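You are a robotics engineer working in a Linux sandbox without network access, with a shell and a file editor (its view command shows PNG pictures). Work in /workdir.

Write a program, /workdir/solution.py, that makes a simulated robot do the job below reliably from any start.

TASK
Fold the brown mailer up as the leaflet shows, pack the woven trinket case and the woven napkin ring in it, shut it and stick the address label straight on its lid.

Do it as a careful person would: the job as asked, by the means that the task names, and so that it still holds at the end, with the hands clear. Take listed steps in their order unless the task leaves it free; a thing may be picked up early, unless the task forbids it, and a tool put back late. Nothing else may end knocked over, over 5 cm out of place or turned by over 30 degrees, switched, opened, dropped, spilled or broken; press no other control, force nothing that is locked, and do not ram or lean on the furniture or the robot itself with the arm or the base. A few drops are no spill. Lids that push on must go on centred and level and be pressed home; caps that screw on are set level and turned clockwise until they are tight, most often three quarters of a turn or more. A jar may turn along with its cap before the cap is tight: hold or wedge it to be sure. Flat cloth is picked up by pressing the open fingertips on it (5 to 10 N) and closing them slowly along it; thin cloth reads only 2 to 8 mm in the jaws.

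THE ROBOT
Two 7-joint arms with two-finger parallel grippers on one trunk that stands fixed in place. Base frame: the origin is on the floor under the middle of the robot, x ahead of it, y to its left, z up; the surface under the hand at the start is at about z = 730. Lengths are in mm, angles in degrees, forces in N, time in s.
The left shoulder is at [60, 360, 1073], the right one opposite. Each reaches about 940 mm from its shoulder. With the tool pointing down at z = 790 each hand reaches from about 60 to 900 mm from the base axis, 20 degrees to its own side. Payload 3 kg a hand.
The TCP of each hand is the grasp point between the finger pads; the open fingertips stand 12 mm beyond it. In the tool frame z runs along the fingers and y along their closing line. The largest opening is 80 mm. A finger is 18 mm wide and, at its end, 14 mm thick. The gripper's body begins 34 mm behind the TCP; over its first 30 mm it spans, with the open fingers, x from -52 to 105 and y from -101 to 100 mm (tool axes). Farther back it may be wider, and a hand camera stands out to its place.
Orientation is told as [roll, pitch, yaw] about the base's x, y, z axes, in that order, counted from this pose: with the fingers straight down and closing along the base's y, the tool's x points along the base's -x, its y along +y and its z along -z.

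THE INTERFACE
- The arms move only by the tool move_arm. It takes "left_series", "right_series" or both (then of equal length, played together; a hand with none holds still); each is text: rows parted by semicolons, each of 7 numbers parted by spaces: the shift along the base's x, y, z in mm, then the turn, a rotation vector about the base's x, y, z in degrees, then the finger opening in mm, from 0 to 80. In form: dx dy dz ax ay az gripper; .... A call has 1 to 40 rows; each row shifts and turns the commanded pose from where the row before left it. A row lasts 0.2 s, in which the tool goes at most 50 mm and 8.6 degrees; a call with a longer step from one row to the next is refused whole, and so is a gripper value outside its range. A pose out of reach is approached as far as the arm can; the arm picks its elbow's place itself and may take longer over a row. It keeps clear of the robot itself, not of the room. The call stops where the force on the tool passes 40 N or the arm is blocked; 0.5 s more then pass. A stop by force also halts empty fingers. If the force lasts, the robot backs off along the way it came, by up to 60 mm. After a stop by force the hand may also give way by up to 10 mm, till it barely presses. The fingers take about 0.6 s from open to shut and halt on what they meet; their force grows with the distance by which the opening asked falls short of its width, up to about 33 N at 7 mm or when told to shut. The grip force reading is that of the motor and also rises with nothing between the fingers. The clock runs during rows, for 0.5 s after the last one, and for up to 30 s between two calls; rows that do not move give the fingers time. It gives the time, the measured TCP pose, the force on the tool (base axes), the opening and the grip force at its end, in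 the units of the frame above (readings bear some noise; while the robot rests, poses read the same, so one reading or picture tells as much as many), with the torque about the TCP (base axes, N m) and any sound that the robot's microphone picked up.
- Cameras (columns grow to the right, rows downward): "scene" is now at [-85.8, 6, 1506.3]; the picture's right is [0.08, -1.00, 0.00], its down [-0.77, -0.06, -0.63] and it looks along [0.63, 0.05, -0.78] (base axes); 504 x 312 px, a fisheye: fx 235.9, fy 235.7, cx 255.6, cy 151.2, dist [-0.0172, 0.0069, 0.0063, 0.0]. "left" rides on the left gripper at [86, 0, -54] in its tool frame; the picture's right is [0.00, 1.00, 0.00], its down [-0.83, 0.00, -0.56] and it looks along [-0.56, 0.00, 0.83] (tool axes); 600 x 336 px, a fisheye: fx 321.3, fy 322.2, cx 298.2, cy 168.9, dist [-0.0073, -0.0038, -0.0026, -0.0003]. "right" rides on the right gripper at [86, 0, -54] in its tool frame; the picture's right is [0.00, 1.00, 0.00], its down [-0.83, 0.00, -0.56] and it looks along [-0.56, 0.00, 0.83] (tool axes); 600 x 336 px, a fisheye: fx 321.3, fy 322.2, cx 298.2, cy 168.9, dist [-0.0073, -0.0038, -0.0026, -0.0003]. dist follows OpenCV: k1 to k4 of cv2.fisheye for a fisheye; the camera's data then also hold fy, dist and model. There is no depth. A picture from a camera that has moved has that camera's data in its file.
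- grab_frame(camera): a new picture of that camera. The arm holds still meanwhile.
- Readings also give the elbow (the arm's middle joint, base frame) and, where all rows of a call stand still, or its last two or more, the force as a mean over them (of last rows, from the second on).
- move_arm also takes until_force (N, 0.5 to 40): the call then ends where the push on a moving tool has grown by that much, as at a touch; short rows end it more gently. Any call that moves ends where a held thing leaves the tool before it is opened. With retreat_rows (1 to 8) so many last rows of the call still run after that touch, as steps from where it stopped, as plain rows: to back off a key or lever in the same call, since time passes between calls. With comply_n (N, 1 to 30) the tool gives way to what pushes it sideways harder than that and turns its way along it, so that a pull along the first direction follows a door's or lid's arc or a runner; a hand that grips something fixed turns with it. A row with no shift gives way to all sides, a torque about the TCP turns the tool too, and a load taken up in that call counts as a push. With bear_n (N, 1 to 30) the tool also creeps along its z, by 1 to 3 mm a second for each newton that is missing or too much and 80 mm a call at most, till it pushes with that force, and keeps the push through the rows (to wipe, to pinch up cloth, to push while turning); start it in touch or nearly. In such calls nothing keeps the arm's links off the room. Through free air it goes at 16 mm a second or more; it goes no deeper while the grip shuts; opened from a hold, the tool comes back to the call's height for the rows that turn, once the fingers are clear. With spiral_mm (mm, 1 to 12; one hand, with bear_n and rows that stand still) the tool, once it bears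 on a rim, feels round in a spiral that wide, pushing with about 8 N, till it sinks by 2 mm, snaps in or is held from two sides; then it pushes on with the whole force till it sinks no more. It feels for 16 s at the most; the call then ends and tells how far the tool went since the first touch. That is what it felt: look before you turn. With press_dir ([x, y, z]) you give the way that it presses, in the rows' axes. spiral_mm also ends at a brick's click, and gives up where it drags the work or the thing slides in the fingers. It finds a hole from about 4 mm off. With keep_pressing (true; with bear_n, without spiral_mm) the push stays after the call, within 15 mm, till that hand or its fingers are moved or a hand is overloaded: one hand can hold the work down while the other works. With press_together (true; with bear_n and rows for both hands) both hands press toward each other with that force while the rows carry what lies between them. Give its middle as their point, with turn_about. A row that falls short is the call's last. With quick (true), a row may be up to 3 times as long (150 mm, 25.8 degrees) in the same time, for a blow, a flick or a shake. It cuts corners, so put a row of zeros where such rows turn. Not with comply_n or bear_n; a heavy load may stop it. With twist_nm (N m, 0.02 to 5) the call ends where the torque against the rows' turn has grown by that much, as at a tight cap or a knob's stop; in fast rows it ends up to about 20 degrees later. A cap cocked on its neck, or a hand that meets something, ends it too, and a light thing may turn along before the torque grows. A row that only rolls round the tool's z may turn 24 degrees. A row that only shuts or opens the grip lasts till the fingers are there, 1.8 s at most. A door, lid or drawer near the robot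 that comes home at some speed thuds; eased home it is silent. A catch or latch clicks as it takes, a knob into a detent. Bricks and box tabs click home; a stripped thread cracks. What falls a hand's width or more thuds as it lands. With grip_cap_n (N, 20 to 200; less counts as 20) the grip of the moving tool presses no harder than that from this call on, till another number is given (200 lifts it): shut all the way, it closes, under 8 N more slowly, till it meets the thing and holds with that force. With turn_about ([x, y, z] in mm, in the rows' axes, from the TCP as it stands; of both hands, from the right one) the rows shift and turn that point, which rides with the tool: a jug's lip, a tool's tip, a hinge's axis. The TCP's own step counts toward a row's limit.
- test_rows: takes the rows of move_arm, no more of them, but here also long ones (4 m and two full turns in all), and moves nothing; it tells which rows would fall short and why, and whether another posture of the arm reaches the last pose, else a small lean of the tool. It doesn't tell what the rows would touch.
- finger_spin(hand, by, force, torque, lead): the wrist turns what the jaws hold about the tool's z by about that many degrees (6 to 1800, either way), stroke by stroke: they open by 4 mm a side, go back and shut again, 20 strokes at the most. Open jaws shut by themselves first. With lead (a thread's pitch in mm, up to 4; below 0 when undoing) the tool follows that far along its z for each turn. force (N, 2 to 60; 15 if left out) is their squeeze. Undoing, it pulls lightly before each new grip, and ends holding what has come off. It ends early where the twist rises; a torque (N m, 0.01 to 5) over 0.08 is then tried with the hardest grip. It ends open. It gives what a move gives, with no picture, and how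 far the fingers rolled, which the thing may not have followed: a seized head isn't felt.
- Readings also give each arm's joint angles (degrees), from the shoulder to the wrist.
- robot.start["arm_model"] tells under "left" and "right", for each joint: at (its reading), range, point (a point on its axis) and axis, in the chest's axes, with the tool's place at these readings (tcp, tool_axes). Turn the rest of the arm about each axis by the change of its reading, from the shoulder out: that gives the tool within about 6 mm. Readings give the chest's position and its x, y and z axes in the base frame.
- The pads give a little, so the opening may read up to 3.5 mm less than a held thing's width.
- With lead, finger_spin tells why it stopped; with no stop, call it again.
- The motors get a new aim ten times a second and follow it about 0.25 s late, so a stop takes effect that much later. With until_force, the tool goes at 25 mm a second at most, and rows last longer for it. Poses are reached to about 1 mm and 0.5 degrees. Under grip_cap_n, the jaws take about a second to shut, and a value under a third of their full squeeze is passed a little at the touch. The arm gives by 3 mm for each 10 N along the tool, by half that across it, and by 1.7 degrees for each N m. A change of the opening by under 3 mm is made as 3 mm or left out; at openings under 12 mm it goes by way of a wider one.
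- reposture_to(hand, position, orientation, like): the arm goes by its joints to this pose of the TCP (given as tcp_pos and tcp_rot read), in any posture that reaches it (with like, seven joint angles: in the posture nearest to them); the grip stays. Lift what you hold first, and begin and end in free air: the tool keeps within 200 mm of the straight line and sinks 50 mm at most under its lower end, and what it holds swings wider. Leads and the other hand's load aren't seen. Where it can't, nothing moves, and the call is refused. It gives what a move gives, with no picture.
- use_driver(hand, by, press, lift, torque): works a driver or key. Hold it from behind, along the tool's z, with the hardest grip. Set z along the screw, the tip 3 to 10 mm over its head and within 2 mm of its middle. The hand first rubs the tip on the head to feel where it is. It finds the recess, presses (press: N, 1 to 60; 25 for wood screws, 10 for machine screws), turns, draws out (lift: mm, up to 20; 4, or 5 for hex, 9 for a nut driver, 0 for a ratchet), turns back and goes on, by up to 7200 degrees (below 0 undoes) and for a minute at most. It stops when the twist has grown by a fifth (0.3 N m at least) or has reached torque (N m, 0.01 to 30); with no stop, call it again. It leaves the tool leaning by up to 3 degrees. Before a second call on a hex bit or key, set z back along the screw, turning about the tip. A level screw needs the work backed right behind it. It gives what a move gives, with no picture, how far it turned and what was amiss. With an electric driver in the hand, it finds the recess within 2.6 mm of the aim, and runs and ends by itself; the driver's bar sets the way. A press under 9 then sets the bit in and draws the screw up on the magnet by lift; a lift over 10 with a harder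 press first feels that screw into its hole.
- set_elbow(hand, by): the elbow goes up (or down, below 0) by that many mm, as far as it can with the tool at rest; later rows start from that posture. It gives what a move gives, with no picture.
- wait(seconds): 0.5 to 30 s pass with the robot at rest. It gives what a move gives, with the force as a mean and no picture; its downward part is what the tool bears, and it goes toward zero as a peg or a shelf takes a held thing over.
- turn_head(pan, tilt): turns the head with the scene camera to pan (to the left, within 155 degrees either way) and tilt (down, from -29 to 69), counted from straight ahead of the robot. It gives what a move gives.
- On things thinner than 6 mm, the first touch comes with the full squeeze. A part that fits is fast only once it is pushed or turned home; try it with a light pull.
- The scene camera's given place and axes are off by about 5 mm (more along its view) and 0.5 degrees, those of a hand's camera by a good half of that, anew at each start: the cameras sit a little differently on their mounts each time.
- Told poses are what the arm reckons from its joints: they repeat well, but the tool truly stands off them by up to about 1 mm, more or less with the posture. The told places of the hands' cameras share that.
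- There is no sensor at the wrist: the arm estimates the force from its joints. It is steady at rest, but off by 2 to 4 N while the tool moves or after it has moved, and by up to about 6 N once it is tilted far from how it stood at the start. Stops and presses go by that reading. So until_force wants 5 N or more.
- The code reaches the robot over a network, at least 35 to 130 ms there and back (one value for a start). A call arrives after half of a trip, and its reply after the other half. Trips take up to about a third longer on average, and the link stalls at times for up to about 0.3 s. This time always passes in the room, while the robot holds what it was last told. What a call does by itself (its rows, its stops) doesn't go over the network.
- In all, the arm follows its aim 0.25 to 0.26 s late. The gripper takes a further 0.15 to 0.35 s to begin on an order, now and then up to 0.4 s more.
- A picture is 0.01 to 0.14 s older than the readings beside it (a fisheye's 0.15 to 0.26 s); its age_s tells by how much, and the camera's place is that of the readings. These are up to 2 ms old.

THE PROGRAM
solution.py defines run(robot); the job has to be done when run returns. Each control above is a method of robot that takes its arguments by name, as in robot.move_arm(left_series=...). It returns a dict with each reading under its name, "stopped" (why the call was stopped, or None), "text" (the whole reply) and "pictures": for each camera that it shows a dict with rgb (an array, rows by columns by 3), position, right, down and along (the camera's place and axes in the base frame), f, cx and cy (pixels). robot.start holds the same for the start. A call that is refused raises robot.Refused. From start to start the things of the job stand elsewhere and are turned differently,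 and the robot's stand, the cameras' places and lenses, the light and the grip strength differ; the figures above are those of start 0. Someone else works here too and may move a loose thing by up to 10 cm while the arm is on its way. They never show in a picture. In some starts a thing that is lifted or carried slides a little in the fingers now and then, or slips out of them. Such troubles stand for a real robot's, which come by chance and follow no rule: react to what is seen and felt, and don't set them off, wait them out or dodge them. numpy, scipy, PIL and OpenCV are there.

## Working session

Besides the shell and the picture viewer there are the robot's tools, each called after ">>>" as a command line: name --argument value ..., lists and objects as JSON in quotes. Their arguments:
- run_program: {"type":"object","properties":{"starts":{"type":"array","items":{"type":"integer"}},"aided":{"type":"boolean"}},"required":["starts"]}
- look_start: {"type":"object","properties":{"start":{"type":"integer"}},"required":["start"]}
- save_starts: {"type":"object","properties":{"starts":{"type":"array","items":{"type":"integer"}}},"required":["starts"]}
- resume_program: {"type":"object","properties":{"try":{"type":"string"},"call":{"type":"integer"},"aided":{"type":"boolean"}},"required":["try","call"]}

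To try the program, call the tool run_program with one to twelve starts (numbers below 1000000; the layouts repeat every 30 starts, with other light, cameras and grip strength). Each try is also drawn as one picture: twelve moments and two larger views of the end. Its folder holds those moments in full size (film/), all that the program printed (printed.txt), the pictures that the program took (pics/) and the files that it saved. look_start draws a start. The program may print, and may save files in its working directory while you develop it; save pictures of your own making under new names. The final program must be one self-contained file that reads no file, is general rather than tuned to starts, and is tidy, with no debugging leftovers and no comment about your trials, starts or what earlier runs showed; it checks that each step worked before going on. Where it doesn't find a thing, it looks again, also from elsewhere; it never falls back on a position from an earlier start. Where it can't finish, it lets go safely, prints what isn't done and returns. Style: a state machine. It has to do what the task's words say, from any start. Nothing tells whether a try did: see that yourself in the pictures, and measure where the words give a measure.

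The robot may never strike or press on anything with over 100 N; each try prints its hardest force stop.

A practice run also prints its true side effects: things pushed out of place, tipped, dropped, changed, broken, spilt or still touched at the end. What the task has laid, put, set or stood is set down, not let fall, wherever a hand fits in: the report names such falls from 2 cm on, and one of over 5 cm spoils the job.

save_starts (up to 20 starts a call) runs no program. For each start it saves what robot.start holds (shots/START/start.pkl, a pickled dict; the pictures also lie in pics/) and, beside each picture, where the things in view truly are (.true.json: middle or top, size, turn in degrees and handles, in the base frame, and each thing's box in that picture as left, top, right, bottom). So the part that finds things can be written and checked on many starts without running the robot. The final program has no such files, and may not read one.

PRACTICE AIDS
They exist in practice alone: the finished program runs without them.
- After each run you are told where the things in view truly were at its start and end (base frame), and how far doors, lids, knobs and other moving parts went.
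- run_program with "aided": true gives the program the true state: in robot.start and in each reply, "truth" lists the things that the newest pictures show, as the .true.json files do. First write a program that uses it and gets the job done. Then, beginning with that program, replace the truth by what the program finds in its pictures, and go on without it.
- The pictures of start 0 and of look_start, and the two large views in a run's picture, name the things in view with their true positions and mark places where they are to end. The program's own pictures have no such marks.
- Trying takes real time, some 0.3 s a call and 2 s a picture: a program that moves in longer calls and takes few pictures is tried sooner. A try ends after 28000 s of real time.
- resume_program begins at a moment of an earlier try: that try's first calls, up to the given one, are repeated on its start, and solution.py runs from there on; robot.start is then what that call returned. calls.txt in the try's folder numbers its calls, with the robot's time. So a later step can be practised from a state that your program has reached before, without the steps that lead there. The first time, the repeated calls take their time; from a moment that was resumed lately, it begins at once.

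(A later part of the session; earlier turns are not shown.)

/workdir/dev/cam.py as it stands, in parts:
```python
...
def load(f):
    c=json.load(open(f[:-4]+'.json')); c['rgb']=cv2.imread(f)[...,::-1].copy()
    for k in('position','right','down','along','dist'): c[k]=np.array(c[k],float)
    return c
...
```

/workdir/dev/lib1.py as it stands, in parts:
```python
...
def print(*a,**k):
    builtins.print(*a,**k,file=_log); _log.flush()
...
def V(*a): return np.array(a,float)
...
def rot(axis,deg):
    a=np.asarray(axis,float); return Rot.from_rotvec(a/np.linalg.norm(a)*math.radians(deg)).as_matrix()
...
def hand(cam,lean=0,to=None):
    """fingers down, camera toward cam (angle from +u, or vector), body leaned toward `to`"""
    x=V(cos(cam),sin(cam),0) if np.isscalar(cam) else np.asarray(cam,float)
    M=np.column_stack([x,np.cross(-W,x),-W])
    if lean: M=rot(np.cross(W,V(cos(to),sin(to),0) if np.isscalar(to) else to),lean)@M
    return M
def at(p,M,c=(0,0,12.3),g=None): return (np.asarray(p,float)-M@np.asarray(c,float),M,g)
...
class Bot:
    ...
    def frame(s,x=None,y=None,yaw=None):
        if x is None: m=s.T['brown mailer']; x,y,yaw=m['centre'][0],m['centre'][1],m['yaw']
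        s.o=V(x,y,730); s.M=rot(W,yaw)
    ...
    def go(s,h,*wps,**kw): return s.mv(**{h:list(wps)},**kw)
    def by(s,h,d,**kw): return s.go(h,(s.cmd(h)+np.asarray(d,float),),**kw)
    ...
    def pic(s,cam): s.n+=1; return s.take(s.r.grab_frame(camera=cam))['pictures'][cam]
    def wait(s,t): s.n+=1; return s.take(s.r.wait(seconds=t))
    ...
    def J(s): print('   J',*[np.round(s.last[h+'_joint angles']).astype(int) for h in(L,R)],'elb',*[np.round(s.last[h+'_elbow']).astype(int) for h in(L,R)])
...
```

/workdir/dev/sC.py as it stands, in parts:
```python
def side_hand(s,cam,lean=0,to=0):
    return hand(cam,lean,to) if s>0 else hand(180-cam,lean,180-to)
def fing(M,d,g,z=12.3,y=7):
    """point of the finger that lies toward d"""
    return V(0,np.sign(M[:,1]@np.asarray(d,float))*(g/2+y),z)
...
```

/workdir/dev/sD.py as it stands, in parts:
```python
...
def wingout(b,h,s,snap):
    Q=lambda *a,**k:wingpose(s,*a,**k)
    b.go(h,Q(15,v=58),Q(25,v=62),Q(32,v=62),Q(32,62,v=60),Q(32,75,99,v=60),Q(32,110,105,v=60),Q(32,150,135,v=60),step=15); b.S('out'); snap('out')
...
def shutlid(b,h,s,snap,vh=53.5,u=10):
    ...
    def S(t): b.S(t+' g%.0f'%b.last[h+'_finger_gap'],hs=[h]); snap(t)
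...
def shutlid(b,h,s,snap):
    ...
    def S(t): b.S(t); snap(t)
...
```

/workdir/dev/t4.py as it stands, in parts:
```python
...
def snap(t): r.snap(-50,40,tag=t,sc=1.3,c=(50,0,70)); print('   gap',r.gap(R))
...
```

>>> resume_program --try "049_start0" --call 120 --aided true

```text
start 0: the program ran to its end; ended at 296 s after 19 calls; force stops 0; side effects: none; picture: runs/050_start0/film.png
truly, at the start (base frame, mm): brown mailer middle [410.0, -30.0, 731.0], turned -84.0 degrees; woven trinket case middle [421.0, 275.0, 741.0], turned -167.0 degrees; brown mailer inside top [414.0, -30.0, 733.0], turned -84.0 degrees; woven napkin ring middle [534.0, 216.0, 740.0], turned 26.0 degrees; address label middle [689.0, -242.0, 805.0], turned -92.0 degrees; label feeder middle [732.0, -243.0, 767.0], turned -92.0 degrees; brown mailer right lid wing middle [578.0, -116.0, 731.0], turned to 0.0 degrees (shut 90.0, open 0.0); brown mailer right back ear middle [499.0, -134.0, 731.0], turned to 0.0 degrees (shut 90.0, open 0.0); brown mailer right inner wall middle [429.0, -214.0, 731.0], turned to -0.0 degrees (shut 90.0, open 0.0); brown mailer right wall top middle [425.0, -183.0, 731.0], turned to -0.0 degrees (shut 90.0, open 0.0); brown mailer right outer wall middle [422.0, -152.0, 731.0], turned to -0.0 degrees (shut 90.0, open 0.0); brown mailer lid middle [567.0, -14.0, 731.0], turned to -0.0 degrees (shut 90.0, open 0.0); brown mailer tuck flap middle [642.0, -6.0, 731.0], turned to -0.0 degrees (shut 90.0, open 0.0); brown mailer back wall middle [489.0, -22.0, 731.0], turned to -0.0 degrees (shut 90.0, open 0.0); brown mailer right front ear middle [343.0, -150.0, 731.0], turned to -0.0 degrees (shut 90.0, open 0.0); brown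 mailer left lid wing middle [557.0, 88.0, 731.0], turned to 0.0 degrees (shut 90.0, open 0.0)
truly, at the end (base frame, mm): brown mailer middle [577.0, -31.0, 731.0], turned -89.0 degrees; woven trinket case middle [421.0, 275.0, 741.0], turned -167.0 degrees; brown mailer inside top [581.0, -31.0, 733.0], turned -89.0 degrees; woven napkin ring middle [520.0, 206.0, 740.0], turned 21.0 degrees; address label middle [689.0, -242.0, 805.0], turned -92.0 degrees; brown mailer left lid wing middle [578.0, 51.0, 815.0], turned to 90.8 degrees (shut 90.0, open 0.0); brown mailer tuck flap middle [540.0, -31.0, 862.0], turned to 61.3 degrees (shut 90.0, open 0.0); brown mailer left wall top middle [575.0, 59.0, 789.0], turned to 87.6 degrees (shut 90.0, open 0.0); brown mailer right lid wing middle [581.0, -108.0, 815.0], turned to 103.1 degrees (shut 90.0, open 0.0); brown mailer left front ear middle [546.0, 59.0, 759.0], turned to 89.4 degrees (shut 90.0, open 0.0); brown mailer right wall top middle [578.0, -121.0, 788.0], turned to 91.2 degrees (shut 90.0, open 0.0); brown mailer left outer wall middle [575.0, 63.0, 760.0], turned to 89.5 degrees (shut 90.0, open 0.0); brown mailer left inner wall middle [575.0, 55.0, 761.0], turned to 91.7 degrees (shut 90.0, open 0.0); brown mailer right front ear middle [549.0, -121.0, 759.0], turned to 89.4 degrees (shut 90.0, open 0.0); brown mailer right outer wall middle [578.0, -124.0, 760.0], turned to 89.5 degrees (shut 90.0, open 0.0); brown mailer right inner wall middle [578.0, -117.0, 761.0], turned to 88.1 degrees (shut 90.0, open 0.0)
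truly, parts that move: brown mailer right lid wing turns from 90 (shut) to 0 (open) degrees: 0 at the start, 0 to 103.1 on the way, 103.1 at the end; brown mailer right back ear turns from 90 (shut) to 0 (open) degrees: 0 at the start, 0 to 0 on the way, 0 at the end; brown mailer right inner wall turns from 90 (shut) to 0 (open) degrees: -0 at the start, -0 to 88.1 on the way, 88.1 at the end; brown mailer right wall top turns from 90 (shut) to 0 (open) degrees: -0 at the start, -0 to 91.9 on the way, 91.2 at the end; brown mailer right outer wall turns from 90 (shut) to 0 (open) degrees: -0 at the start, -0 to 89.5 on the way, 89.5 at the end; brown mailer lid turns from 90 (shut) to 0 (open) degrees: -0 at the start, -1.9 to 65.8 on the way, 37.1 at the end; brown mailer tuck flap turns from 90 (shut) to 0 (open) degrees: -0 at the start, -0 to 116 on the way, 61.3 at the end; brown mailer back wall turns from 90 (shut) to 0 (open) degrees: -0 at the start, -0 to 91.3 on the way, 91.3 at the end
```

```bash
cd /workdir; ./dev/L 220
```

```text
19:01:06
== 050_start0
2 t257 out l[ -9.7  45.9 170.1] F[-3  0  4] r[161.1  44.6 140.1] F[-2 -2  1] | 494 -35 732 -89 1  back=90 front=89 Lwing=91 lid=2.7 tuck=91
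4 t260 145 l[ -9.2  52.5 141.8] F[-1  0  6] r[222.8  19.9 180.7] F[-1 -1  2] | 501 -35 754 -89 26  back=90 front=89 Lwing=91 lid=43 tuck=116
   !! ['stopped in row 4 (left hand): the held thing left the tool; the commanded pose is now the measured one'] [  4.4  34.   36.3 111.  -28.2  44.2 -32. ]
5 t262 pinch 0.0 l[ -9.4  51.2 136. ] F[-1  0  3] r[222.8  20.  180.6] F[-1 -1  2] | 567 -34 731 -89 0  back=91 front=90 Lwing=91 lid=49 tuck=61
7 t268 24 g0 l[-10.4  20.8 128.4] F[1 2 0] | 559 -32 732 -88 1  back=91 front=90 Lwing=91 lid=50 tuck=61
   J [ 21  25  19 124 -63  26   4] [ -19    2   29  144   26   34 -102] elb [ 240  262 1327] [ 150 -349 1387]
8 t271 45 g35 l[-10.  -11.5 109.3] F[0 1 4] | 558 -32 731 -88 0  back=91 front=90 Lwing=91 lid=53 tuck=63
9 t273 57 g35 l[-10.2 -20.   99. ] F[-1  1  2] | 558 -32 733 -88 2  back=91 front=90 Lwing=91 lid=59 tuck=63
10 t275 69 g35 l[-10.1 -26.5  86.5] F[0 2 1] | 558 -32 731 -88 0  back=91 front=90 Lwing=91 lid=63 tuck=63
11 t277 75 g62 l[-10.1 -39.4  88.6] F[0 1 0] | 570 -31 731 -89 0  back=91 front=90 Lwing=91 lid=60 tuck=71
12 t280 90 g62 l[ -9.9 -41.4  71.1] F[-1 -1  2] | 570 -31 732 -89 0  back=91 front=90 Lwing=91 lid=66 tuck=74
13 t280 press g62 l[-10.8 -41.8  66.6] F[-1  1  1] | 575 -31 731 -89 0  front=90 Lwing=91 lid=64 tuck=67
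14 t285 wait g62 l[-10.8 -41.8  66.7] F[-1  1  1] | 575 -31 731 -89 0  front=90 Lwing=91 lid=64 tuck=67
15 t286 eased g62 l[-10.4 -42.1  78.7] F[-1  0 -1] | 576 -31 732 -89 0  front=90 Lwing=91 lid=56 tuck=64
16 t288 up g62 l[-10.6 -42.2 147.9] F[-1  2 -2] | 577 -31 731 -89 0  back=91 front=90 Lwing=91 lid=37 tuck=61
19 t296 end l[-160.4  -42.5  178.4] F[ 1 -1  0] r[222.9  20.2 180.7] F[ 1 -1  1] | 577 -31 731 -89 0  Lwing=91 tuck=61
```

```bash
cd /workdir/dev; cat >> sD.py <<'EOF'
def claw(s,e,g,vh=53.5,u=10,gg=None): return at((s*u,vh+1.4-max(g,7)/2,158-e),side_hand(s,0),g=g if gg is None else gg)
def tuckease(b,h,s,snap):
    b.go(h,*[claw(s,e,g,gg=gg) for e,g,gg in((32,16,25),(28,20,32),(23,26,38),(18,32,44),(13,38,44),(7,44,44),(7,44,44))]); b.S('eased %.1f'%b.last[h+'_finger_gap']); snap('eased')
def tuckpinch(b,h,s,snap):
    b.go(h,*[claw(s,e,g,gg=gg) for e,g,gg in((7,44,40),(8,42,37),(10,40,34),(13,37,31),(16,34,31),(18,31,31))]); b.S('18'); snap('18')
    b.go(h,*[claw(s,e,g,gg=gg) for e,g,gg in((18,31,27),(20,29,24),(22,27,21),(24,24,18),(27,21,18),(29,18,18))]); b.S('29'); snap('29')
    b.go(h,*[claw(s,e,g,gg=0) for e,g in((30,16),(31,12),(32,8),(33,7),(33,7))]); b.S('pinch %.1f'%b.last[h+'_finger_gap']); snap('pinch')
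    b.wait(3)
EOF
cat > e45.py <<'EOF'
def main(b):
    b.frame(491.5,-37,-89); no=lambda t:0
    b.g[R]=0; b.g[L]=0
    b.wait(3)
    tuckease(b,L,-1,no)
    wingout(b,R,1,no)
    b.go(R,at((220,20,170),side_hand(1,0,15,0)))
    tuckpinch(b,L,-1,no)
    shutlid(b,L,-1,no)
    b.by(L,(-150,0,30))
    b.wait(5)
    b.pic('scene'); b.S('end')
EOF
cat lib1.py sB.py sC.py sD.py e45.py > ../solution.py
```

```text
(no output)
```

>>> resume_program --try "049_start0" --call 122 --aided true

```text
start 0: the program ran to its end; ended at 306 s after 21 calls; force stops 0; side effects: none; picture: runs/051_start0/film.png
truly, at the start (base frame, mm): brown mailer middle [410.0, -30.0, 731.0], turned -84.0 degrees; woven trinket case middle [421.0, 275.0, 741.0], turned -167.0 degrees; brown mailer inside top [414.0, -30.0, 733.0], turned -84.0 degrees; woven napkin ring middle [534.0, 216.0, 740.0], turned 26.0 degrees; address label middle [689.0, -242.0, 805.0], turned -92.0 degrees; label feeder middle [732.0, -243.0, 767.0], turned -92.0 degrees; brown mailer right lid wing middle [578.0, -116.0, 731.0], turned to 0.0 degrees (shut 90.0, open 0.0); brown mailer right back ear middle [499.0, -134.0, 731.0], turned to 0.0 degrees (shut 90.0, open 0.0); brown mailer right inner wall middle [429.0, -214.0, 731.0], turned to -0.0 degrees (shut 90.0, open 0.0); brown mailer right wall top middle [425.0, -183.0, 731.0], turned to -0.0 degrees (shut 90.0, open 0.0); brown mailer right outer wall middle [422.0, -152.0, 731.0], turned to -0.0 degrees (shut 90.0, open 0.0); brown mailer lid middle [567.0, -14.0, 731.0], turned to -0.0 degrees (shut 90.0, open 0.0); brown mailer tuck flap middle [642.0, -6.0, 731.0], turned to -0.0 degrees (shut 90.0, open 0.0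); brown mailer back wall middle [489.0, -22.0, 731.0], turned to -0.0 degrees (shut 90.0, open 0.0); brown mailer right front ear middle [343.0, -150.0, 731.0], turned to -0.0 degrees (shut 90.0, open 0.0); brown mailer left lid wing middle [557.0, 88.0, 731.0], turned to 0.0 degrees (shut 90.0, open 0.0)
truly, at the end (base frame, mm): brown mailer middle [581.0, -29.0, 731.0], turned -89.0 degrees; woven trinket case middle [421.0, 275.0, 741.0], turned -167.0 degrees; brown mailer inside top [585.0, -29.0, 733.0], turned -89.0 degrees; woven napkin ring middle [520.0, 206.0, 740.0], turned 21.0 degrees; address label middle [689.0, -242.0, 805.0], turned -92.0 degrees; brown mailer left lid wing middle [588.0, 53.0, 823.0], turned to 90.8 degrees (shut 90.0, open 0.0); brown mailer left wall top middle [580.0, 61.0, 789.0], turned to 87.5 degrees (shut 90.0, open 0.0); brown mailer right lid wing middle [590.0, -106.0, 823.0], turned to 103.2 degrees (shut 90.0, open 0.0); brown mailer tuck flap middle [562.0, -29.0, 863.0], turned to 90.8 degrees (shut 90.0, open 0.0); brown mailer right wall top middle [582.0, -119.0, 788.0], turned to 91.1 degrees (shut 90.0, open 0.0); brown mailer left outer wall middle [580.0, 65.0, 760.0], turned to 89.5 degrees (shut 90.0, open 0.0); brown mailer left inner wall middle [580.0, 57.0, 761.0], turned to 91.7 degrees (shut 90.0, open 0.0); brown mailer right outer wall middle [582.0, -123.0, 760.0], turned to 89.5 degrees (shut 90.0, open 0.0); brown mailer front wall middle [529.0, -30.0, 760.0], turned to 89.5 degrees (shut 90.0, open 0.0); brown mailer left back ear middle [608.0, 61.0, 758.0], turned to 89.4 degrees (shut 90.0, open 0.0); brown mailer lid middle [607.0, -29.0, 832.0], turned to 27.8 degrees (shut 90.0, open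 0.0)
truly, parts that move: brown mailer right lid wing turns from 90 (shut) to 0 (open) degrees: 0 at the start, 0 to 172 on the way, 103.2 at the end; brown mailer right back ear turns from 90 (shut) to 0 (open) degrees: 0 at the start, 0 to 0 on the way, 0 at the end; brown mailer right inner wall turns from 90 (shut) to 0 (open) degrees: -0 at the start, -0 to -0 on the way, -0 at the end; brown mailer right wall top turns from 90 (shut) to 0 (open) degrees: -0 at the start, -0 to 91.4 on the way, 91.1 at the end; brown mailer right outer wall turns from 90 (shut) to 0 (open) degrees: -0 at the start, -0 to 89.5 on the way, 89.5 at the end; brown mailer lid turns from 90 (shut) to 0 (open) degrees: -0 at the start, -0 to 51.5 on the way, 27.8 at the end; brown mailer tuck flap turns from 90 (shut) to 0 (open) degrees: -0 at the start, -0 to 155.9 on the way, 90.8 at the end; brown mailer back wall turns from 90 (shut) to 0 (open) degrees: -0 at the start, -0 to 91.3 on the way, 91 at the end
```

```bash
cd /workdir; ./dev/L 220
```

```text
19:04:57
== 051_start0
2 t263 eased 43.9 l[ -9.8  33.6 162.4] F[ 0  1 -1] r[69.  52.8 99.7] F[-1 -2  5] | 496 -34 731 -90 0  back=90 front=89 Lwing=91 Rwing=172 tuck=102
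3 t266 out l[ -9.8  33.6 162.1] F[ 0  1 -1] r[160.9  44.8 140.2] F[-3 -2  0] | 497 -32 732 -89 0  back=90 front=89 Lwing=91 Rwing=104 tuck=102
5 t269 18 l[ -9.5  40.  154.5] F[-3 -2 10] r[223.2  20.6 181. ] F[0 0 1] | 496 -32 736 -89 5  back=90 front=89 Lwing=91 lid=11 Rwing=104 tuck=116
6 t272 29 l[ -9.2  47.  141.8] F[-2 -1  7] r[223.3  20.6 180.9] F[0 0 1] | 504 -32 758 -89 31  back=90 front=90 Lwing=91 lid=52 Rwing=104 tuck=116
   !! ['stopped in row 5 (left hand): the held thing left the tool; the commanded pose is now the measured one'] [  3.7  34.4  37.1 110.7 -29.3  44.4 -31.4]
7 t273 pinch 0.0 l[ -8.8  52.5 136.8] F[-1 -1  3] r[223.3  20.7 180.9] F[ 0 -1  1] | 570 -31 731 -89 0  back=91 front=90 Lwing=91 lid=48 Rwing=103 tuck=91
9 t279 24 g0 l[-10.   20.2 128.3] F[0 2 0] | 558 -29 731 -89 0  back=91 front=90 Lwing=91 lid=43 Rwing=103 tuck=90
   J [ 20  25  20 124 -63  26   5] [ -19    2   28  144   25   34 -102] elb [ 242  264 1327] [ 151 -349 1386]
10 t282 45 g35 l[ -9.1 -11.6 109.8] F[-1  3  1] | 565 -29 731 -89 0  back=91 front=90 Lwing=91 lid=28 Rwing=103 tuck=91
11 t284 57 g35 l[ -9.6 -20.4  99.2] F[ 0  0 -1] | 565 -29 731 -89 0  back=91 front=90 Lwing=91 lid=28 Rwing=103 tuck=91
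12 t286 69 g35 l[-10.  -26.7  88. ] F[0 0 0] | 565 -29 731 -89 0  back=91 front=90 Lwing=91 lid=28 Rwing=103 tuck=91
13 t288 75 g62 l[ -9.6 -39.1  89.4] F[0 2 1] | 574 -29 731 -89 0  back=91 front=90 Lwing=91 lid=32 Rwing=103 tuck=97
14 t290 90 g62 l[ -9.8 -41.9  72.2] F[ 0 -1  1] | 580 -29 731 -89 0  back=91 front=90 Lwing=91 lid=36 Rwing=103 tuck=105
15 t291 press g62 l[ -9.7 -42.4  68. ] F[1 2 2] | 580 -29 731 -89 0  back=91 front=90 Lwing=91 lid=37 Rwing=103 tuck=107
16 t296 wait g62 l[ -9.7 -42.3  68.1] F[1 2 2] | 581 -29 731 -89 0  back=91 front=90 Lwing=91 lid=36 Rwing=103 tuck=107
17 t297 eased g62 l[ -9.9 -41.9  79.4] F[ 0  1 -1] | 581 -29 731 -89 0  back=91 front=90 Lwing=91 lid=31 Rwing=103 tuck=100
18 t299 up g62 l[-10.4 -42.2 149.8] F[-1  2 -1] | 581 -29 731 -89 0  back=91 front=90 Lwing=91 lid=28 Rwing=103 tuck=91
21 t306 end l[-160.1  -42.2  179.6] F[ 0  2 -1] r[222.9  20.9 180.8] F[-1 -1  1] | 581 -29 731 -89 0  front=90 Lwing=91 lid=28 Rwing=103 tuck=91
```

```bash
cd /workdir/dev; cat >> sD.py <<'EOF'
def lidpose(s,t,p,g,d=0,gg=None,vh=53.5,u=10,r=68.7):
    M0=side_hand(s,0)
    return at(V(s*u,vh,58.4-d)+rot(U,t)@V(0,1.4,r),rot(U,p)@M0,V(0,np.sign(M0[1,1])*max(g,7)/2,12.3),g if gg is None else gg)
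def lead(w): return [(a[0],a[1],c[2]) for a,c in zip(w,w[1:]+w[-1:])]
def tuckease(b,h,s,snap):
    b.go(h,*lead([lidpose(s,0,p,g) for p,g in((0,16),(-5,20),(-10,24),(-15,28),(-20,31),(-25,34),(-30,37),(-35,40),(-40,40),(-44,40),(-44,40))])); b.S('eased %.1f'%b.last[h+'_finger_gap']); b.J(); snap('eased')
def shutlid(b,h,s,snap,dl=38,g=31):
    G=lambda *a,**k:lidpose(s,*a,**k)
    def S(t): b.S(t+' g%.1f/%.0f'%(b.last[h+'_finger_gap'],b.last[h+'_grasp_force']),hs=[h]); snap(t)
    b.go(h,*lead([G(0,-44,40),G(0,-42,37),G(0,-40,34),G(0,-dl,g),G(0,-dl,g),G(0,-dl,g)])); S('grip')
    b.go(h,*[G(t,t-dl,g) for t in range(0,31,3)]); S('30')
    b.go(h,*[G(t,t-dl,g) for t in range(33,55,3)]); S('54')
    b.go(h,*[G(t,t-dl,g) for t in range(56,67,2)]); S('66'); b.J()
    b.go(h,*lead([G(66+i*0.8,p,gg) for i,(p,gg) in enumerate(((28,g),(25,35),(22,38),(18,42),(14,46),(10,50),(6,54),(3,58),(0,62),(0,62)))])); S('75')
    b.go(h,*[G(t,0,62,1) for t in range(76,91,2)]); S('90')
    b.by(h,(0,0,-4),step=2); S('press')
    b.wait(4); S('wait')
    b.by(h,(0,0,12),step=3); S('eased')
    b.by(h,(0,0,70),step=10); S('up')
EOF
cat > e46.py <<'EOF'
def main(b):
    b.frame(491.5,-37,-89); no=lambda t:0
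    b.g[R]=0; b.g[L]=0
    b.wait(3)
    tuckease(b,L,-1,no)
    wingout(b,R,1,no)
    b.go(R,at((220,20,170),side_hand(1,0,15,0)))
    shutlid(b,L,-1,no)
    b.by(L,(-150,0,30))
    b.wait(5)
    b.pic('scene'); b.S('end')
EOF
cat lib1.py sB.py sC.py sD.py e46.py > ../solution.py
```

```text
(no output)
```

>>> resume_program --try "049_start0" --call 122 --aided true

```text
start 0: the program ran to its end; ended at 298 s after 17 calls; force stops 0; side effects: none; picture: runs/052_start0/film.png
truly, at the start (base frame, mm): brown mailer middle [410.0, -30.0, 731.0], turned -84.0 degrees; woven trinket case middle [421.0, 275.0, 741.0], turned -167.0 degrees; brown mailer inside top [414.0, -30.0, 733.0], turned -84.0 degrees; woven napkin ring middle [534.0, 216.0, 740.0], turned 26.0 degrees; address label middle [689.0, -242.0, 805.0], turned -92.0 degrees; label feeder middle [732.0, -243.0, 767.0], turned -92.0 degrees; brown mailer right lid wing middle [578.0, -116.0, 731.0], turned to 0.0 degrees (shut 90.0, open 0.0); brown mailer right back ear middle [499.0, -134.0, 731.0], turned to 0.0 degrees (shut 90.0, open 0.0); brown mailer right inner wall middle [429.0, -214.0, 731.0], turned to -0.0 degrees (shut 90.0, open 0.0); brown mailer right wall top middle [425.0, -183.0, 731.0], turned to -0.0 degrees (shut 90.0, open 0.0); brown mailer right outer wall middle [422.0, -152.0, 731.0], turned to -0.0 degrees (shut 90.0, open 0.0); brown mailer lid middle [567.0, -14.0, 731.0], turned to -0.0 degrees (shut 90.0, open 0.0); brown mailer tuck flap middle [642.0, -6.0, 731.0], turned to -0.0 degrees (shut 90.0, open 0.0); brown mailer back wall middle [489.0, -22.0, 731.0], turned to -0.0 degrees (shut 90.0, open 0.0); brown mailer right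 front ear middle [343.0, -150.0, 731.0], turned to -0.0 degrees (shut 90.0, open 0.0); brown mailer left lid wing middle [557.0, 88.0, 731.0], turned to 0.0 degrees (shut 90.0, open 0.0)
truly, at the end (base frame, mm): brown mailer middle [490.0, -32.0, 731.0], turned -88.0 degrees; woven trinket case middle [421.0, 275.0, 741.0], turned -167.0 degrees; woven napkin ring middle [520.0, 206.0, 740.0], turned 21.0 degrees; address label middle [689.0, -242.0, 805.0], turned -92.0 degrees; brown mailer left wall top middle [488.0, 58.0, 789.0], turned to 87.7 degrees (shut 90.0, open 0.0); brown mailer left lid wing middle [485.0, 49.0, 779.0], turned to 90.8 degrees (shut 90.0, open 0.0); brown mailer left outer wall middle [488.0, 61.0, 760.0], turned to 89.5 degrees (shut 90.0, open 0.0); brown mailer left inner wall middle [488.0, 54.0, 761.0], turned to 91.6 degrees (shut 90.0, open 0.0); brown mailer left back ear middle [516.0, 59.0, 758.0], turned to 89.4 degrees (shut 90.0, open 0.0); brown mailer right wall top middle [493.0, -122.0, 788.0], turned to 91.3 degrees (shut 90.0, open 0.0); brown mailer lid middle [492.0, -32.0, 799.0], turned to 76.1 degrees (shut 90.0, open 0.0); brown mailer tuck flap middle [443.0, -34.0, 785.0], turned to 100.4 degrees (shut 90.0, open 0.0); brown mailer right lid wing middle [489.0, -110.0, 780.0], turned to 103.2 degrees (shut 90.0, open 0.0); brown mailer right outer wall middle [493.0, -126.0, 760.0], turned to 89.5 degrees (shut 90.0, open 0.0); brown mailer front wall middle [439.0, -34.0, 760.0], turned to 89.2 degrees (shut 90.0, open 0.0); brown mailer back wall middle [541.0, -31.0, 760.0], turned to 91.2 degrees (shut 90.0, open 0.0)
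truly, parts that move: brown mailer right lid wing turns from 90 (shut) to 0 (open) degrees: 0 at the start, 0 to 172 on the way, 103.2 at the end; brown mailer right back ear turns from 90 (shut) to 0 (open) degrees: 0 at the start, 0 to 0 on the way, 0 at the end; brown mailer right inner wall turns from 90 (shut) to 0 (open) degrees: -0 at the start, -0 to -0 on the way, -0 at the end; brown mailer right wall top turns from 90 (shut) to 0 (open) degrees: -0 at the start, -0 to 91.4 on the way, 91.3 at the end; brown mailer right outer wall turns from 90 (shut) to 0 (open) degrees: -0 at the start, -0 to 89.5 on the way, 89.5 at the end; brown mailer lid turns from 90 (shut) to 0 (open) degrees: -0 at the start, -0 to 91.4 on the way, 76.1 at the end; brown mailer tuck flap turns from 90 (shut) to 0 (open) degrees: -0 at the start, -0 to 155.9 on the way, 100.4 at the end; brown mailer back wall turns from 90 (shut) to 0 (open) degrees: -0 at the start, -0 to 91.3 on the way, 91.2 at the end
```

```bash
cd /workdir; ./dev/L 220
```

```text
19:09:35
== 052_start0
2 t263 eased 40.3 l[-10.   49.3 149.8] F[-1  3  0] r[68.7 52.4 99.7] F[-2 -3  5] | 495 -33 731 -90 0  back=90 front=89 Lwing=91 Rwing=172 tuck=99
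   J [  4  58  42  73  -7  94 -46] [ -20   34   37  127   70   41 -145] elb [ 356  284 1189] [ 295 -395 1298]
3 t266 out l[-10.2  49.  149.5] F[-2  2  0] r[160.9  44.7 140.2] F[-2 -3  1] | 495 -33 732 -89 0  back=90 front=89 Lwing=91 Rwing=104 tuck=99
5 t270 grip g31.3/2 l[ -9.6  51.2 148.6] F[-2  0  7] | 488 -34 736 -88 6  back=90 front=90 Lwing=91 lid=5.8 Rwing=103 tuck=116
6 t273 30 g31.3/3 l[ -9.    7.4 135.2] F[0 0 5] | 496 -34 731 -88 0  back=91 front=90 Lwing=91 lid=28 Rwing=103 tuck=116
   !! ['stopped in row 8 (left hand): the held thing left the tool; the commanded pose is now the measured one'] [ 18.7  25.3  23.5 127.2 -52.2  26.1  -2.4]
7 t275 54 g31.0/2 l[ -8.7 -19.3 108.6] F[-1  3  1] | 498 -34 732 -88 0  back=91 front=90 Lwing=91 lid=53 Rwing=103 tuck=115
8 t277 66 g31.0/2 l[ -9.9 -28.3  91.4] F[-1  0  4] | 498 -33 731 -89 0  back=91 front=90 Lwing=91 lid=65 Rwing=103 tuck=114
   J [ 30  26  13 128 -79  25  25] [ -19    2   29  144   26   34 -102] elb [ 231  240 1324] [ 151 -349 1386]
9 t280 75 g61.9/0 l[-10.7 -42.9  91.8] F[-1  1  2] | 491 -32 731 -88 0  back=91 front=90 Lwing=91 lid=70 Rwing=103 tuck=103
10 t282 90 g61.6/0 l[-10.3 -46.3  72. ] F[0 0 4] | 491 -32 731 -88 0  back=91 front=89 Lwing=91 lid=89 Rwing=103 tuck=92
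11 t283 press g61.6/0 l[-10.5 -46.3  69. ] F[-2  0  5] | 491 -32 731 -88 0  back=91 front=89 Lwing=91 lid=91 Rwing=103 tuck=90
12 t287 wait g61.6/0 l[-10.4 -46.3  69. ] F[-2  0  6] | 491 -32 731 -88 0  back=91 front=89 Lwing=91 lid=91 Rwing=103 tuck=90
13 t289 eased g61.6/0 l[-10.6 -46.6  78.6] F[-1  2 -1] | 491 -32 731 -88 0  back=91 front=89 Lwing=91 lid=83 Rwing=103 tuck=96
14 t291 up g61.6/0 l[-11.1 -46.2 148. ] F[-1  2 -1] | 490 -32 731 -88 0  back=91 front=89 Lwing=91 lid=76 Rwing=103 tuck=100
17 t298 end l[-160.6  -46.3  178. ] F[-1  2 -3] r[223.1  20.6 180.5] F[ 1 -1  0] | 490 -32 731 -88 0  back=91 front=89 Lwing=91 lid=76 Rwing=103 tuck=100
```

```bash
cd /workdir/dev; cat > e47.py <<'EOF'
def main(b):
    b.frame(491.5,-37,-89); no=lambda t:0
    def S(t): b.S(t,hs=[L]); print('    ',b.extra)
    for n in(8,14,20,28):
        b.go(L,*[(None,)]*10,bear_n=n); S('bear %d'%n)
    b.wait(5); S('wait')
    b.by(L,(0,0,15),step=3); S('eased')
    b.by(L,(0,0,70),step=10); S('up')
    b.by(L,(-100,0,0)); b.pic('left'); b.pic('scene'); S('end')
EOF
cat lib1.py sB.py sC.py sD.py e47.py > ../solution.py
```

```text
(no output)
```

>>> resume_program --try "052_start0" --call 133 --aided true

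```text
start 0: the program ran to its end; ended at 304 s after 10 calls; force stops 0; side effects: none; picture: runs/053_start0/film.png
truly, at the start (base frame, mm): brown mailer middle [410.0, -30.0, 731.0], turned -84.0 degrees; woven trinket case middle [421.0, 275.0, 741.0], turned -167.0 degrees; brown mailer inside top [414.0, -30.0, 733.0], turned -84.0 degrees; woven napkin ring middle [534.0, 216.0, 740.0], turned 26.0 degrees; address label middle [689.0, -242.0, 805.0], turned -92.0 degrees; label feeder middle [732.0, -243.0, 767.0], turned -92.0 degrees; brown mailer right lid wing middle [578.0, -116.0, 731.0], turned to 0.0 degrees (shut 90.0, open 0.0); brown mailer right back ear middle [499.0, -134.0, 731.0], turned to 0.0 degrees (shut 90.0, open 0.0); brown mailer right inner wall middle [429.0, -214.0, 731.0], turned to -0.0 degrees (shut 90.0, open 0.0); brown mailer right wall top middle [425.0, -183.0, 731.0], turned to -0.0 degrees (shut 90.0, open 0.0); brown mailer right outer wall middle [422.0, -152.0, 731.0], turned to -0.0 degrees (shut 90.0, open 0.0); brown mailer lid middle [567.0, -14.0, 731.0], turned to -0.0 degrees (shut 90.0, open 0.0); brown mailer tuck flap middle [642.0, -6.0, 731.0], turned to -0.0 degrees (shut 90.0, open 0.0); brown mailer back wall middle [489.0, -22.0, 731.0], turned to -0.0 degrees (shut 90.0, open 0.0); brown mailer right front ear middle [343.0, -150.0, 731.0], turned to -0.0 degrees (shut 90.0, open 0.0); brown mailer left lid wing middle [557.0, 88.0, 731.0], turned to 0.0 degrees (shut 90.0, open 0.0)
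truly, at the end (base frame, mm): brown mailer middle [490.0, -32.0, 731.0], turned -88.0 degrees; woven trinket case middle [421.0, 275.0, 741.0], turned -167.0 degrees; woven napkin ring middle [520.0, 206.0, 740.0], turned 21.0 degrees; address label middle [689.0, -242.0, 805.0], turned -92.0 degrees; brown mailer left wall top middle [488.0, 58.0, 789.0], turned to 87.7 degrees (shut 90.0, open 0.0); brown mailer left lid wing middle [485.0, 49.0, 778.0], turned to 90.8 degrees (shut 90.0, open 0.0); brown mailer left outer wall middle [488.0, 61.0, 760.0], turned to 89.5 degrees (shut 90.0, open 0.0); brown mailer lid middle [492.0, -32.0, 798.0], turned to 77.4 degrees (shut 90.0, open 0.0); brown mailer tuck flap middle [442.0, -34.0, 783.0], turned to 99.7 degrees (shut 90.0, open 0.0); brown mailer front wall middle [439.0, -34.0, 760.0], turned to 89.2 degrees (shut 90.0, open 0.0); brown mailer back wall middle [541.0, -31.0, 760.0], turned to 91.1 degrees (shut 90.0, open 0.0); brown mailer right wall top middle [493.0, -123.0, 788.0], turned to 91.3 degrees (shut 90.0, open 0.0); brown mailer right lid wing middle [490.0, -110.0, 779.0], turned to 103.2 degrees (shut 90.0, open 0.0); brown mailer right outer wall middle [493.0, -126.0, 760.0], turned to 89.5 degrees (shut 90.0, open 0.0); label feeder middle [732.0, -243.0, 767.0], turned -92.0 degrees; leaflet middle [871.0, 95.0, 863.0], turned -95.0 degrees
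truly, parts that move: brown mailer right lid wing turns from 90 (shut) to 0 (open) degrees: 0 at the start, 0 to 172 on the way, 103.2 at the end; brown mailer right back ear turns from 90 (shut) to 0 (open) degrees: 0 at the start, 0 to 0 on the way, 0 at the end; brown mailer right inner wall turns from 90 (shut) to 0 (open) degrees: -0 at the start, -0 to -0 on the way, -0 at the end; brown mailer right wall top turns from 90 (shut) to 0 (open) degrees: -0 at the start, -0 to 91.4 on the way, 91.3 at the end; brown mailer right outer wall turns from 90 (shut) to 0 (open) degrees: -0 at the start, -0 to 89.5 on the way, 89.5 at the end; brown mailer lid turns from 90 (shut) to 0 (open) degrees: -0 at the start, -0 to 91.5 on the way, 77.4 at the end; brown mailer tuck flap turns from 90 (shut) to 0 (open) degrees: -0 at the start, -0 to 155.9 on the way, 99.7 at the end; brown mailer back wall turns from 90 (shut) to 0 (open) degrees: -0 at the start, -0 to 91.3 on the way, 91.1 at the end
```

```bash
cd /workdir; ./dev/L 220
```

```text
19:12:04
== 053_start0
1 t285 bear 8 l[-10.3 -46.1  68.8] F[-3 -1  8] | 491 -32 731 -88 0  back=91 front=89 Lwing=91 lid=91 Rwing=103 tuck=90
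     []
2 t288 bear 14 l[-10.2 -46.2  68.6] F[-4 -1 13] | 491 -32 731 -88 0  back=91 front=89 Lwing=91 lid=92 Rwing=103 tuck=90
     []
3 t290 bear 20 l[-10.  -46.   68.2] F[-6 -3 20] | 491 -32 731 -88 0  back=91 front=89 Lwing=91 lid=92 Rwing=103 tuck=90
     []
4 t293 bear 28 l[ -9.9 -45.9  67.6] F[-7 -5 27] | 491 -33 731 -88 0  back=91 front=89 Lwing=91 lid=92 Rwing=103 tuck=90
     []
5 t298 wait l[ -9.7 -45.8  67.6] F[-6 -4 27] | 491 -33 731 -88 0  back=91 front=89 Lwing=91 lid=92 Rwing=103 tuck=90
     []
6 t301 eased l[-10.2 -46.3  71.1] F[-1  0  1] | 491 -32 731 -88 0  back=91 front=89 Lwing=91 lid=90 Rwing=103 tuck=90
     []
7 t303 up l[-10.8 -46.7 140.1] F[ 0  1 -2] | 490 -32 731 -88 0  back=91 front=89 Lwing=91 lid=77 Rwing=103 tuck=100
     []
10 t304 end l[-110.5  -45.7  140.3] F[ 0  1 -1] | 490 -32 731 -88 0  back=91 front=89 Lwing=91 lid=77 Rwing=103 tuck=100
     ['taken']
```

```bash
cd /workdir/dev; cat >> sD.py <<'EOF'
def tuckwedge(b,h,s,snap,vh=53.5,zh=158,u=10):
    M0=side_hand(s,0); H=V(s*u,vh,zh); y=np.sign(M0[1,1])*-1
    F=lambda a,d,p,g:at(H+rot(U,a)@V(0,1.4,d),rot(U,p)@M0,V(0,y*g/2,12.3),g)
    b.go(h,*lead([F(*x) for x in((90,28,0,44),(93,28,-7,44),(96,28,-14,44),(99,28,-21,44),(102,27,-28,41),(105,27,-35,38),(107,27,-40,38))]),*[lidpose(s,0,-41,37)]*2); b.S('wedge %.1f'%b.last[h+'_finger_gap']); snap('wedge')
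def wingback(b,h,s,snap,vh=53.5):
    M=side_hand(s,-45,45,-45); c=fing(M,-Vv,50,y=0)
    P=lambda u,d,z=108:at((s*u,vh-d,z),M,c,50)
    b.go(h,P(125,75,130),P(85,72)); b.go(h,P(62,66),P(57,50),P(58,40),step=12); b.S('hook'); b.J(); snap('hook')
    b.go(h,P(72,40),step=4); b.S('pulled'); snap('pulled')
    b.go(h,P(70,52),P(80,70,115),P(160,80,150),step=20); b.S('off')
def shutlid(b,h,s,snap,dl=39,g=33):
    G=lambda *a,**k:lidpose(s,*a,**k)
    def S(t): b.S(t+' g%.1f/%.0f'%(b.last[h+'_finger_gap'],b.last[h+'_grasp_force']),hs=[h]); snap(t)
    b.go(h,*lead([G(0,-41,37),G(2,-38,35),*[G(t,t-dl,g) for t in range(4,31,3)]])); S('30')
    b.go(h,*[G(t,t-dl,g) for t in range(33,55,3)]); S('54')
    b.go(h,*[G(t,t-dl,g) for t in range(56,69,2)]); S('68'); b.J()
    b.go(h,*lead([G(68+i*0.8,p,gg) for i,(p,gg) in enumerate(((29,g),(25,36),(22,39),(18,42),(14,46),(10,50),(6,54),(3,58),(0,62),(0,62)))])); S('75')
    b.go(h,*[G(t,0,62,1) for t in range(76,91,2)]); S('90')
    b.by(h,(0,0,-5),step=2); S('press')
    b.wait(6); S('wait')
    b.by(h,(0,0,12),step=3); S('eased')
    b.by(h,(0,0,70),step=10); S('up')
EOF
cat > e48.py <<'EOF'
def main(b):
    b.frame(491.5,-37,-89); no=lambda t:0
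    b.g[R]=0; b.g[L]=44
    tuckwedge(b,L,-1,no)
    wingout(b,R,1,no)
    wingback(b,R,1,no)
    b.go(R,at((220,20,170),side_hand(1,0,15,0)))
    shutlid(b,L,-1,no)
    b.by(L,(-150,0,30))
    b.wait(15)
    b.pic('scene'); b.S('end')
EOF
cat lib1.py sB.py sC.py sD.py e48.py > ../solution.py
```

```text
(no output)
```

>>> resume_program --try "049_start0" --call 120 --aided true

```text
start 0: the program ran to its end; ended at 308 s after 19 calls; force stops 0; side effects: none; picture: runs/054_start0/film.png
truly, at the start (base frame, mm): brown mailer middle [410.0, -30.0, 731.0], turned -84.0 degrees; woven trinket case middle [421.0, 275.0, 741.0], turned -167.0 degrees; brown mailer inside top [414.0, -30.0, 733.0], turned -84.0 degrees; woven napkin ring middle [534.0, 216.0, 740.0], turned 26.0 degrees; address label middle [689.0, -242.0, 805.0], turned -92.0 degrees; label feeder middle [732.0, -243.0, 767.0], turned -92.0 degrees; brown mailer right lid wing middle [578.0, -116.0, 731.0], turned to 0.0 degrees (shut 90.0, open 0.0); brown mailer right back ear middle [499.0, -134.0, 731.0], turned to 0.0 degrees (shut 90.0, open 0.0); brown mailer right inner wall middle [429.0, -214.0, 731.0], turned to -0.0 degrees (shut 90.0, open 0.0); brown mailer right wall top middle [425.0, -183.0, 731.0], turned to -0.0 degrees (shut 90.0, open 0.0); brown mailer right outer wall middle [422.0, -152.0, 731.0], turned to -0.0 degrees (shut 90.0, open 0.0); brown mailer lid middle [567.0, -14.0, 731.0], turned to -0.0 degrees (shut 90.0, open 0.0); brown mailer tuck flap middle [642.0, -6.0, 731.0], turned to -0.0 degrees (shut 90.0, open 0.0); brown mailer back wall middle [489.0, -22.0, 731.0], turned to -0.0 degrees (shut 90.0, open 0.0); brown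 mailer right front ear middle [343.0, -150.0, 731.0], turned to -0.0 degrees (shut 90.0, open 0.0); brown mailer left lid wing middle [557.0, 88.0, 731.0], turned to 0.0 degrees (shut 90.0, open 0.0)
truly, at the end (base frame, mm): brown mailer middle [491.0, -33.0, 731.0], turned -88.0 degrees; woven trinket case middle [421.0, 275.0, 741.0], turned -167.0 degrees; woven napkin ring middle [520.0, 206.0, 740.0], turned 21.0 degrees; address label middle [689.0, -242.0, 805.0], turned -92.0 degrees; brown mailer left wall top middle [488.0, 57.0, 789.0], turned to 87.6 degrees (shut 90.0, open 0.0); brown mailer left outer wall middle [488.0, 61.0, 760.0], turned to 89.5 degrees (shut 90.0, open 0.0); brown mailer left lid wing middle [490.0, 49.0, 766.0], turned to 90.8 degrees (shut 90.0, open 0.0); brown mailer left inner wall middle [489.0, 54.0, 761.0], turned to 91.7 degrees (shut 90.0, open 0.0); brown mailer left back ear middle [517.0, 58.0, 758.0], turned to 89.4 degrees (shut 90.0, open 0.0); brown mailer right wall top middle [493.0, -123.0, 788.0], turned to 91.2 degrees (shut 90.0, open 0.0); brown mailer right outer wall middle [493.0, -126.0, 760.0], turned to 89.5 degrees (shut 90.0, open 0.0); brown mailer lid middle [491.0, -33.0, 786.0], turned to 91.5 degrees (shut 90.0, open 0.0); brown mailer front wall middle [439.0, -34.0, 760.0], turned to 89.3 degrees (shut 90.0, open 0.0); brown mailer tuck flap middle [442.0, -34.0, 759.0], turned to 88.0 degrees (shut 90.0, open 0.0); brown mailer back wall middle [542.0, -31.0, 760.0], turned to 91.2 degrees (shut 90.0, open 0.0); label feeder middle [732.0, -243.0, 767.0], turned -92.0 degrees
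truly, parts that move: brown mailer right lid wing turns from 90 (shut) to 0 (open) degrees: 0 at the start, 0 to 172 on the way, 88.9 at the end; brown mailer right back ear turns from 90 (shut) to 0 (open) degrees: 0 at the start, 0 to 0 on the way, 0 at the end; brown mailer right inner wall turns from 90 (shut) to 0 (open) degrees: -0 at the start, -0 to -0 on the way, -0 at the end; brown mailer right wall top turns from 90 (shut) to 0 (open) degrees: -0 at the start, -0 to 91.4 on the way, 91.2 at the end; brown mailer right outer wall turns from 90 (shut) to 0 (open) degrees: -0 at the start, -0 to 89.5 on the way, 89.5 at the end; brown mailer lid turns from 90 (shut) to 0 (open) degrees: -0 at the start, -0 to 91.5 on the way, 91.5 at the end; brown mailer tuck flap turns from 90 (shut) to 0 (open) degrees: -0 at the start, -0 to 117.4 on the way, 88 at the end; brown mailer back wall turns from 90 (shut) to 0 (open) degrees: -0 at the start, -0 to 91.3 on the way, 91.2 at the end
```

```bash
cd /workdir; ./dev/L 220
```

```text
19:17:02
== 054_start0
1 t256 wedge 38.9 l[ -9.7  48.9 149.1] F[-2  1  5] r[ 68.6  52.8 100. ] F[ 0 -2  6] | 495 -34 732 -90 0  back=90 front=89 Lwing=91 Rwing=172 tuck=103
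2 t259 out l[ -9.4  49.3 148.6] F[-2  0  4] r[161.3  44.1 140.4] F[-3 -3  1] | 495 -34 732 -90 0  back=90 front=89 Lwing=91 Rwing=104 tuck=106
4 t262 hook l[ -9.3  49.3 148.6] F[-1  1  5] r[ 82.   24.9 115.4] F[ 1 -4  1] | 495 -34 732 -90 0  back=90 front=89 Lwing=91 Rwing=104 tuck=106
   J [  4  56  41  76  -7  90 -47] [  -6   21   33  133  151   14 -175] elb [ 352  286 1200] [ 243 -335 1343]
5 t264 pulled l[ -9.2  49.5 148.5] F[-1  1  5] r[ 96.3  25.1 116. ] F[-1 -2  2] | 496 -35 731 -89 0  back=90 front=89 Lwing=91 Rwing=89 tuck=106
6 t266 off l[ -9.2  49.4 148.5] F[-1  1  5] r[184.3 -15.3 157.6] F[ 0 -1  2] | 496 -35 732 -89 0  back=90 front=89 Lwing=91 Rwing=88 tuck=106
   !! ['stopped in row 3 (left hand): the held thing left the tool; the commanded pose is now the measured one'] [  1.9  51.8  42.4  83.5  -9.8  83.6 -45.3]
8 t270 30 g32.8/3 l[ -8.8  43.5 147.5] F[0 1 3] | 495 -35 731 -89 0  back=90 front=90 Lwing=91 lid=5.5 Rwing=88 tuck=112
9 t273 54 g33.1/4 l[ -9.9 -20.8 107.4] F[0 0 5] | 494 -33 731 -89 0  back=91 front=90 Lwing=91 lid=52 Rwing=88 tuck=117
10 t275 68 g32.8/4 l[ -9.8 -29.7  87.7] F[0 0 2] | 495 -33 731 -89 0  back=91 front=90 Lwing=91 lid=67 Rwing=88 tuck=116
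   J [ 30  26  13 128 -81  25  27] [ -21    2   31  144   25   34 -102] elb [ 232  237 1322] [ 151 -350 1386]
11 t277 75 g62.3/0 l[-10.4 -43.4  88.7] F[0 2 3] | 491 -33 731 -88 0  back=91 front=89 Lwing=91 lid=73 Rwing=88 tuck=102
12 t279 90 g62.3/0 l[-10.2 -45.9  71. ] F[-1  1  4] | 491 -33 731 -88 0  back=91 front=89 Lwing=91 lid=90 Rwing=89 tuck=90
13 t280 press g61.9/0 l[-10.1 -45.8  68.8] F[-3 -3 10] | 491 -33 731 -88 0  back=91 front=89 Lwing=91 lid=92 Rwing=89 tuck=88
14 t287 wait g61.9/0 l[ -9.9 -45.7  68.8] F[-3 -2 10] | 491 -33 731 -88 0  back=91 front=89 Lwing=91 lid=92 Rwing=89 tuck=88
15 t289 eased g62.3/0 l[-10.4 -46.4  75.6] F[-1  1 -1] | 491 -33 731 -88 0  back=91 front=89 Lwing=91 lid=92 Rwing=89 tuck=88
16 t291 up g62.3/0 l[-11.  -46.1 145.3] F[ 0  2 -1] | 491 -33 731 -88 0  back=91 front=89 Lwing=91 lid=92 Rwing=89 tuck=88
19 t308 end l[-160.6  -45.8  176.2] F[-1  3 -2] r[223.1  20.4 180.4] F[ 0 -1  1] | 491 -33 731 -88 0  back=91 front=89 Lwing=91 lid=92 Rwing=89 tuck=88
```

```bash
cd /workdir; python3 - <<'EOF'
import json,glob
for n in (0,2,3):
  for f in sorted(glob.glob(f'shots/{n}/pics/*scene*.true.json')):
    d=json.load(open(f))
    d=d if isinstance(d,list) else d.get('things',d)
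    for t in d:
        if 'label' in t['name'] or 'goal' in t['name'] or 'woven' in t['name']: print(n,t)
EOF
cd dev; cat > e49.py <<'EOF'
def main(b):
    b.frame(689,-242,-92)
    b.go(L,(V(-600,-150,280),hand(90)))
    for p,M in (((0,-150,200),hand(-90)),((0,-20,130),hand(-90)),((-20,-80,95),hand(-90,25,-90)),((60,-20,110),hand(-20,25,-20))):
        b.go(R,(V(*p),M,80)); b.pic('right')
    b.go(R,(V(50,-100,250),hand(-90))); b.pic('scene')
    print(b.T['address label'],b.T['label feeder'])
EOF
cat lib1.py sB.py sC.py sD.py e49.py > ../solution.py; tail -3 ../runs/054_start0/calls.txt
```

```text
0 {'name': 'woven trinket case', 'centre': [421.0, 275.0, 741.0], 'size': [56.0, 56.0, 22.0], 'yaw': -167.0, 'tilt': 0, 'foot_top_z': [730.0, 752.0], 'box': [191, 163, 206, 175]}
0 {'name': 'woven napkin ring', 'centre': [534.0, 216.0, 740.0], 'size': [50.0, 52.0, 21.0], 'yaw': 26.0, 'tilt': 0, 'foot_top_z': [730.0, 751.0], 'box': [212, 142, 223, 154]}
0 {'name': 'address label', 'centre': [689.0, -242.0, 805.0], 'size': [60.0, 80.0, 0.0], 'yaw': -92.0, 'tilt': 0, 'foot_top_z': [805.0, 806.0], 'box': [317, 112, 332, 125]}
0 {'name': 'label feeder', 'centre': [732.0, -243.0, 767.0], 'size': [120.0, 118.0, 75.0], 'yaw': -92.0, 'tilt': 0, 'foot_top_z': [730.0, 805.0], 'box': [307, 103, 337, 133]}
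2 {'name': 'woven trinket case', 'centre': [605.0, 314.0, 741.0], 'size': [56.0, 56.0, 22.0], 'yaw': 91.0, 'tilt': 0, 'foot_top_z': [730.0, 752.0], 'box': [231, 176, 244, 187]}
2 {'name': 'woven napkin ring', 'centre': [492.0, 381.0, 740.0], 'size': [50.0, 52.0, 21.0], 'yaw': 28.0, 'tilt': 0, 'foot_top_z': [730.0, 751.0], 'box': [207, 191, 220, 202]}
2 {'name': 'address label', 'centre': [525.0, -267.0, 805.0], 'size': [60.0, 80.0, 0.0], 'yaw': -61.0, 'tilt': 0, 'foot_top_z': [805.0, 806.0], 'box': [358, 202, 381, 223]}
2 {'name': 'label feeder', 'centre': [563.0, -246.0, 767.0], 'size': [120.0, 118.0, 75.0], 'yaw': -61.0, 'tilt': 0, 'foot_top_z': [730.0, 805.0], 'box': [340, 190, 383, 228]}
3 {'name': 'woven trinket case', 'centre': [431.0, 275.0, 741.0], 'size': [56.0, 56.0, 22.0], 'yaw': 37.0, 'tilt': 0, 'foot_top_z': [730.0, 752.0], 'box': [174, 218, 189, 232]}
3 {'name': 'woven napkin ring', 'centre': [586.0, 223.0, 740.0], 'size': [50.0, 52.0, 21.0], 'yaw': -129.0, 'tilt': 0, 'foot_top_z': [730.0, 751.0], 'box': [193, 190, 205, 203]}
3 {'name': 'address label', 'centre': [477.0, -337.0, 805.0], 'size': [60.0, 80.0, 0.0], 'yaw': -108.0, 'tilt': 0, 'foot_top_z': [805.0, 806.0], 'box': [326, 192, 342, 210]}
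3 {'name': 'label feeder', 'centre': [518.0, -350.0, 767.0], 'size': [120.0, 118.0, 75.0], 'yaw': -108.0, 'tilt': 0, 'foot_top_z': [730.0, 805.0], 'box': [315, 181, 349, 217]}
137 292.5 s move_arm
138 308.0 s wait
139 308.1 s grab_frame
```

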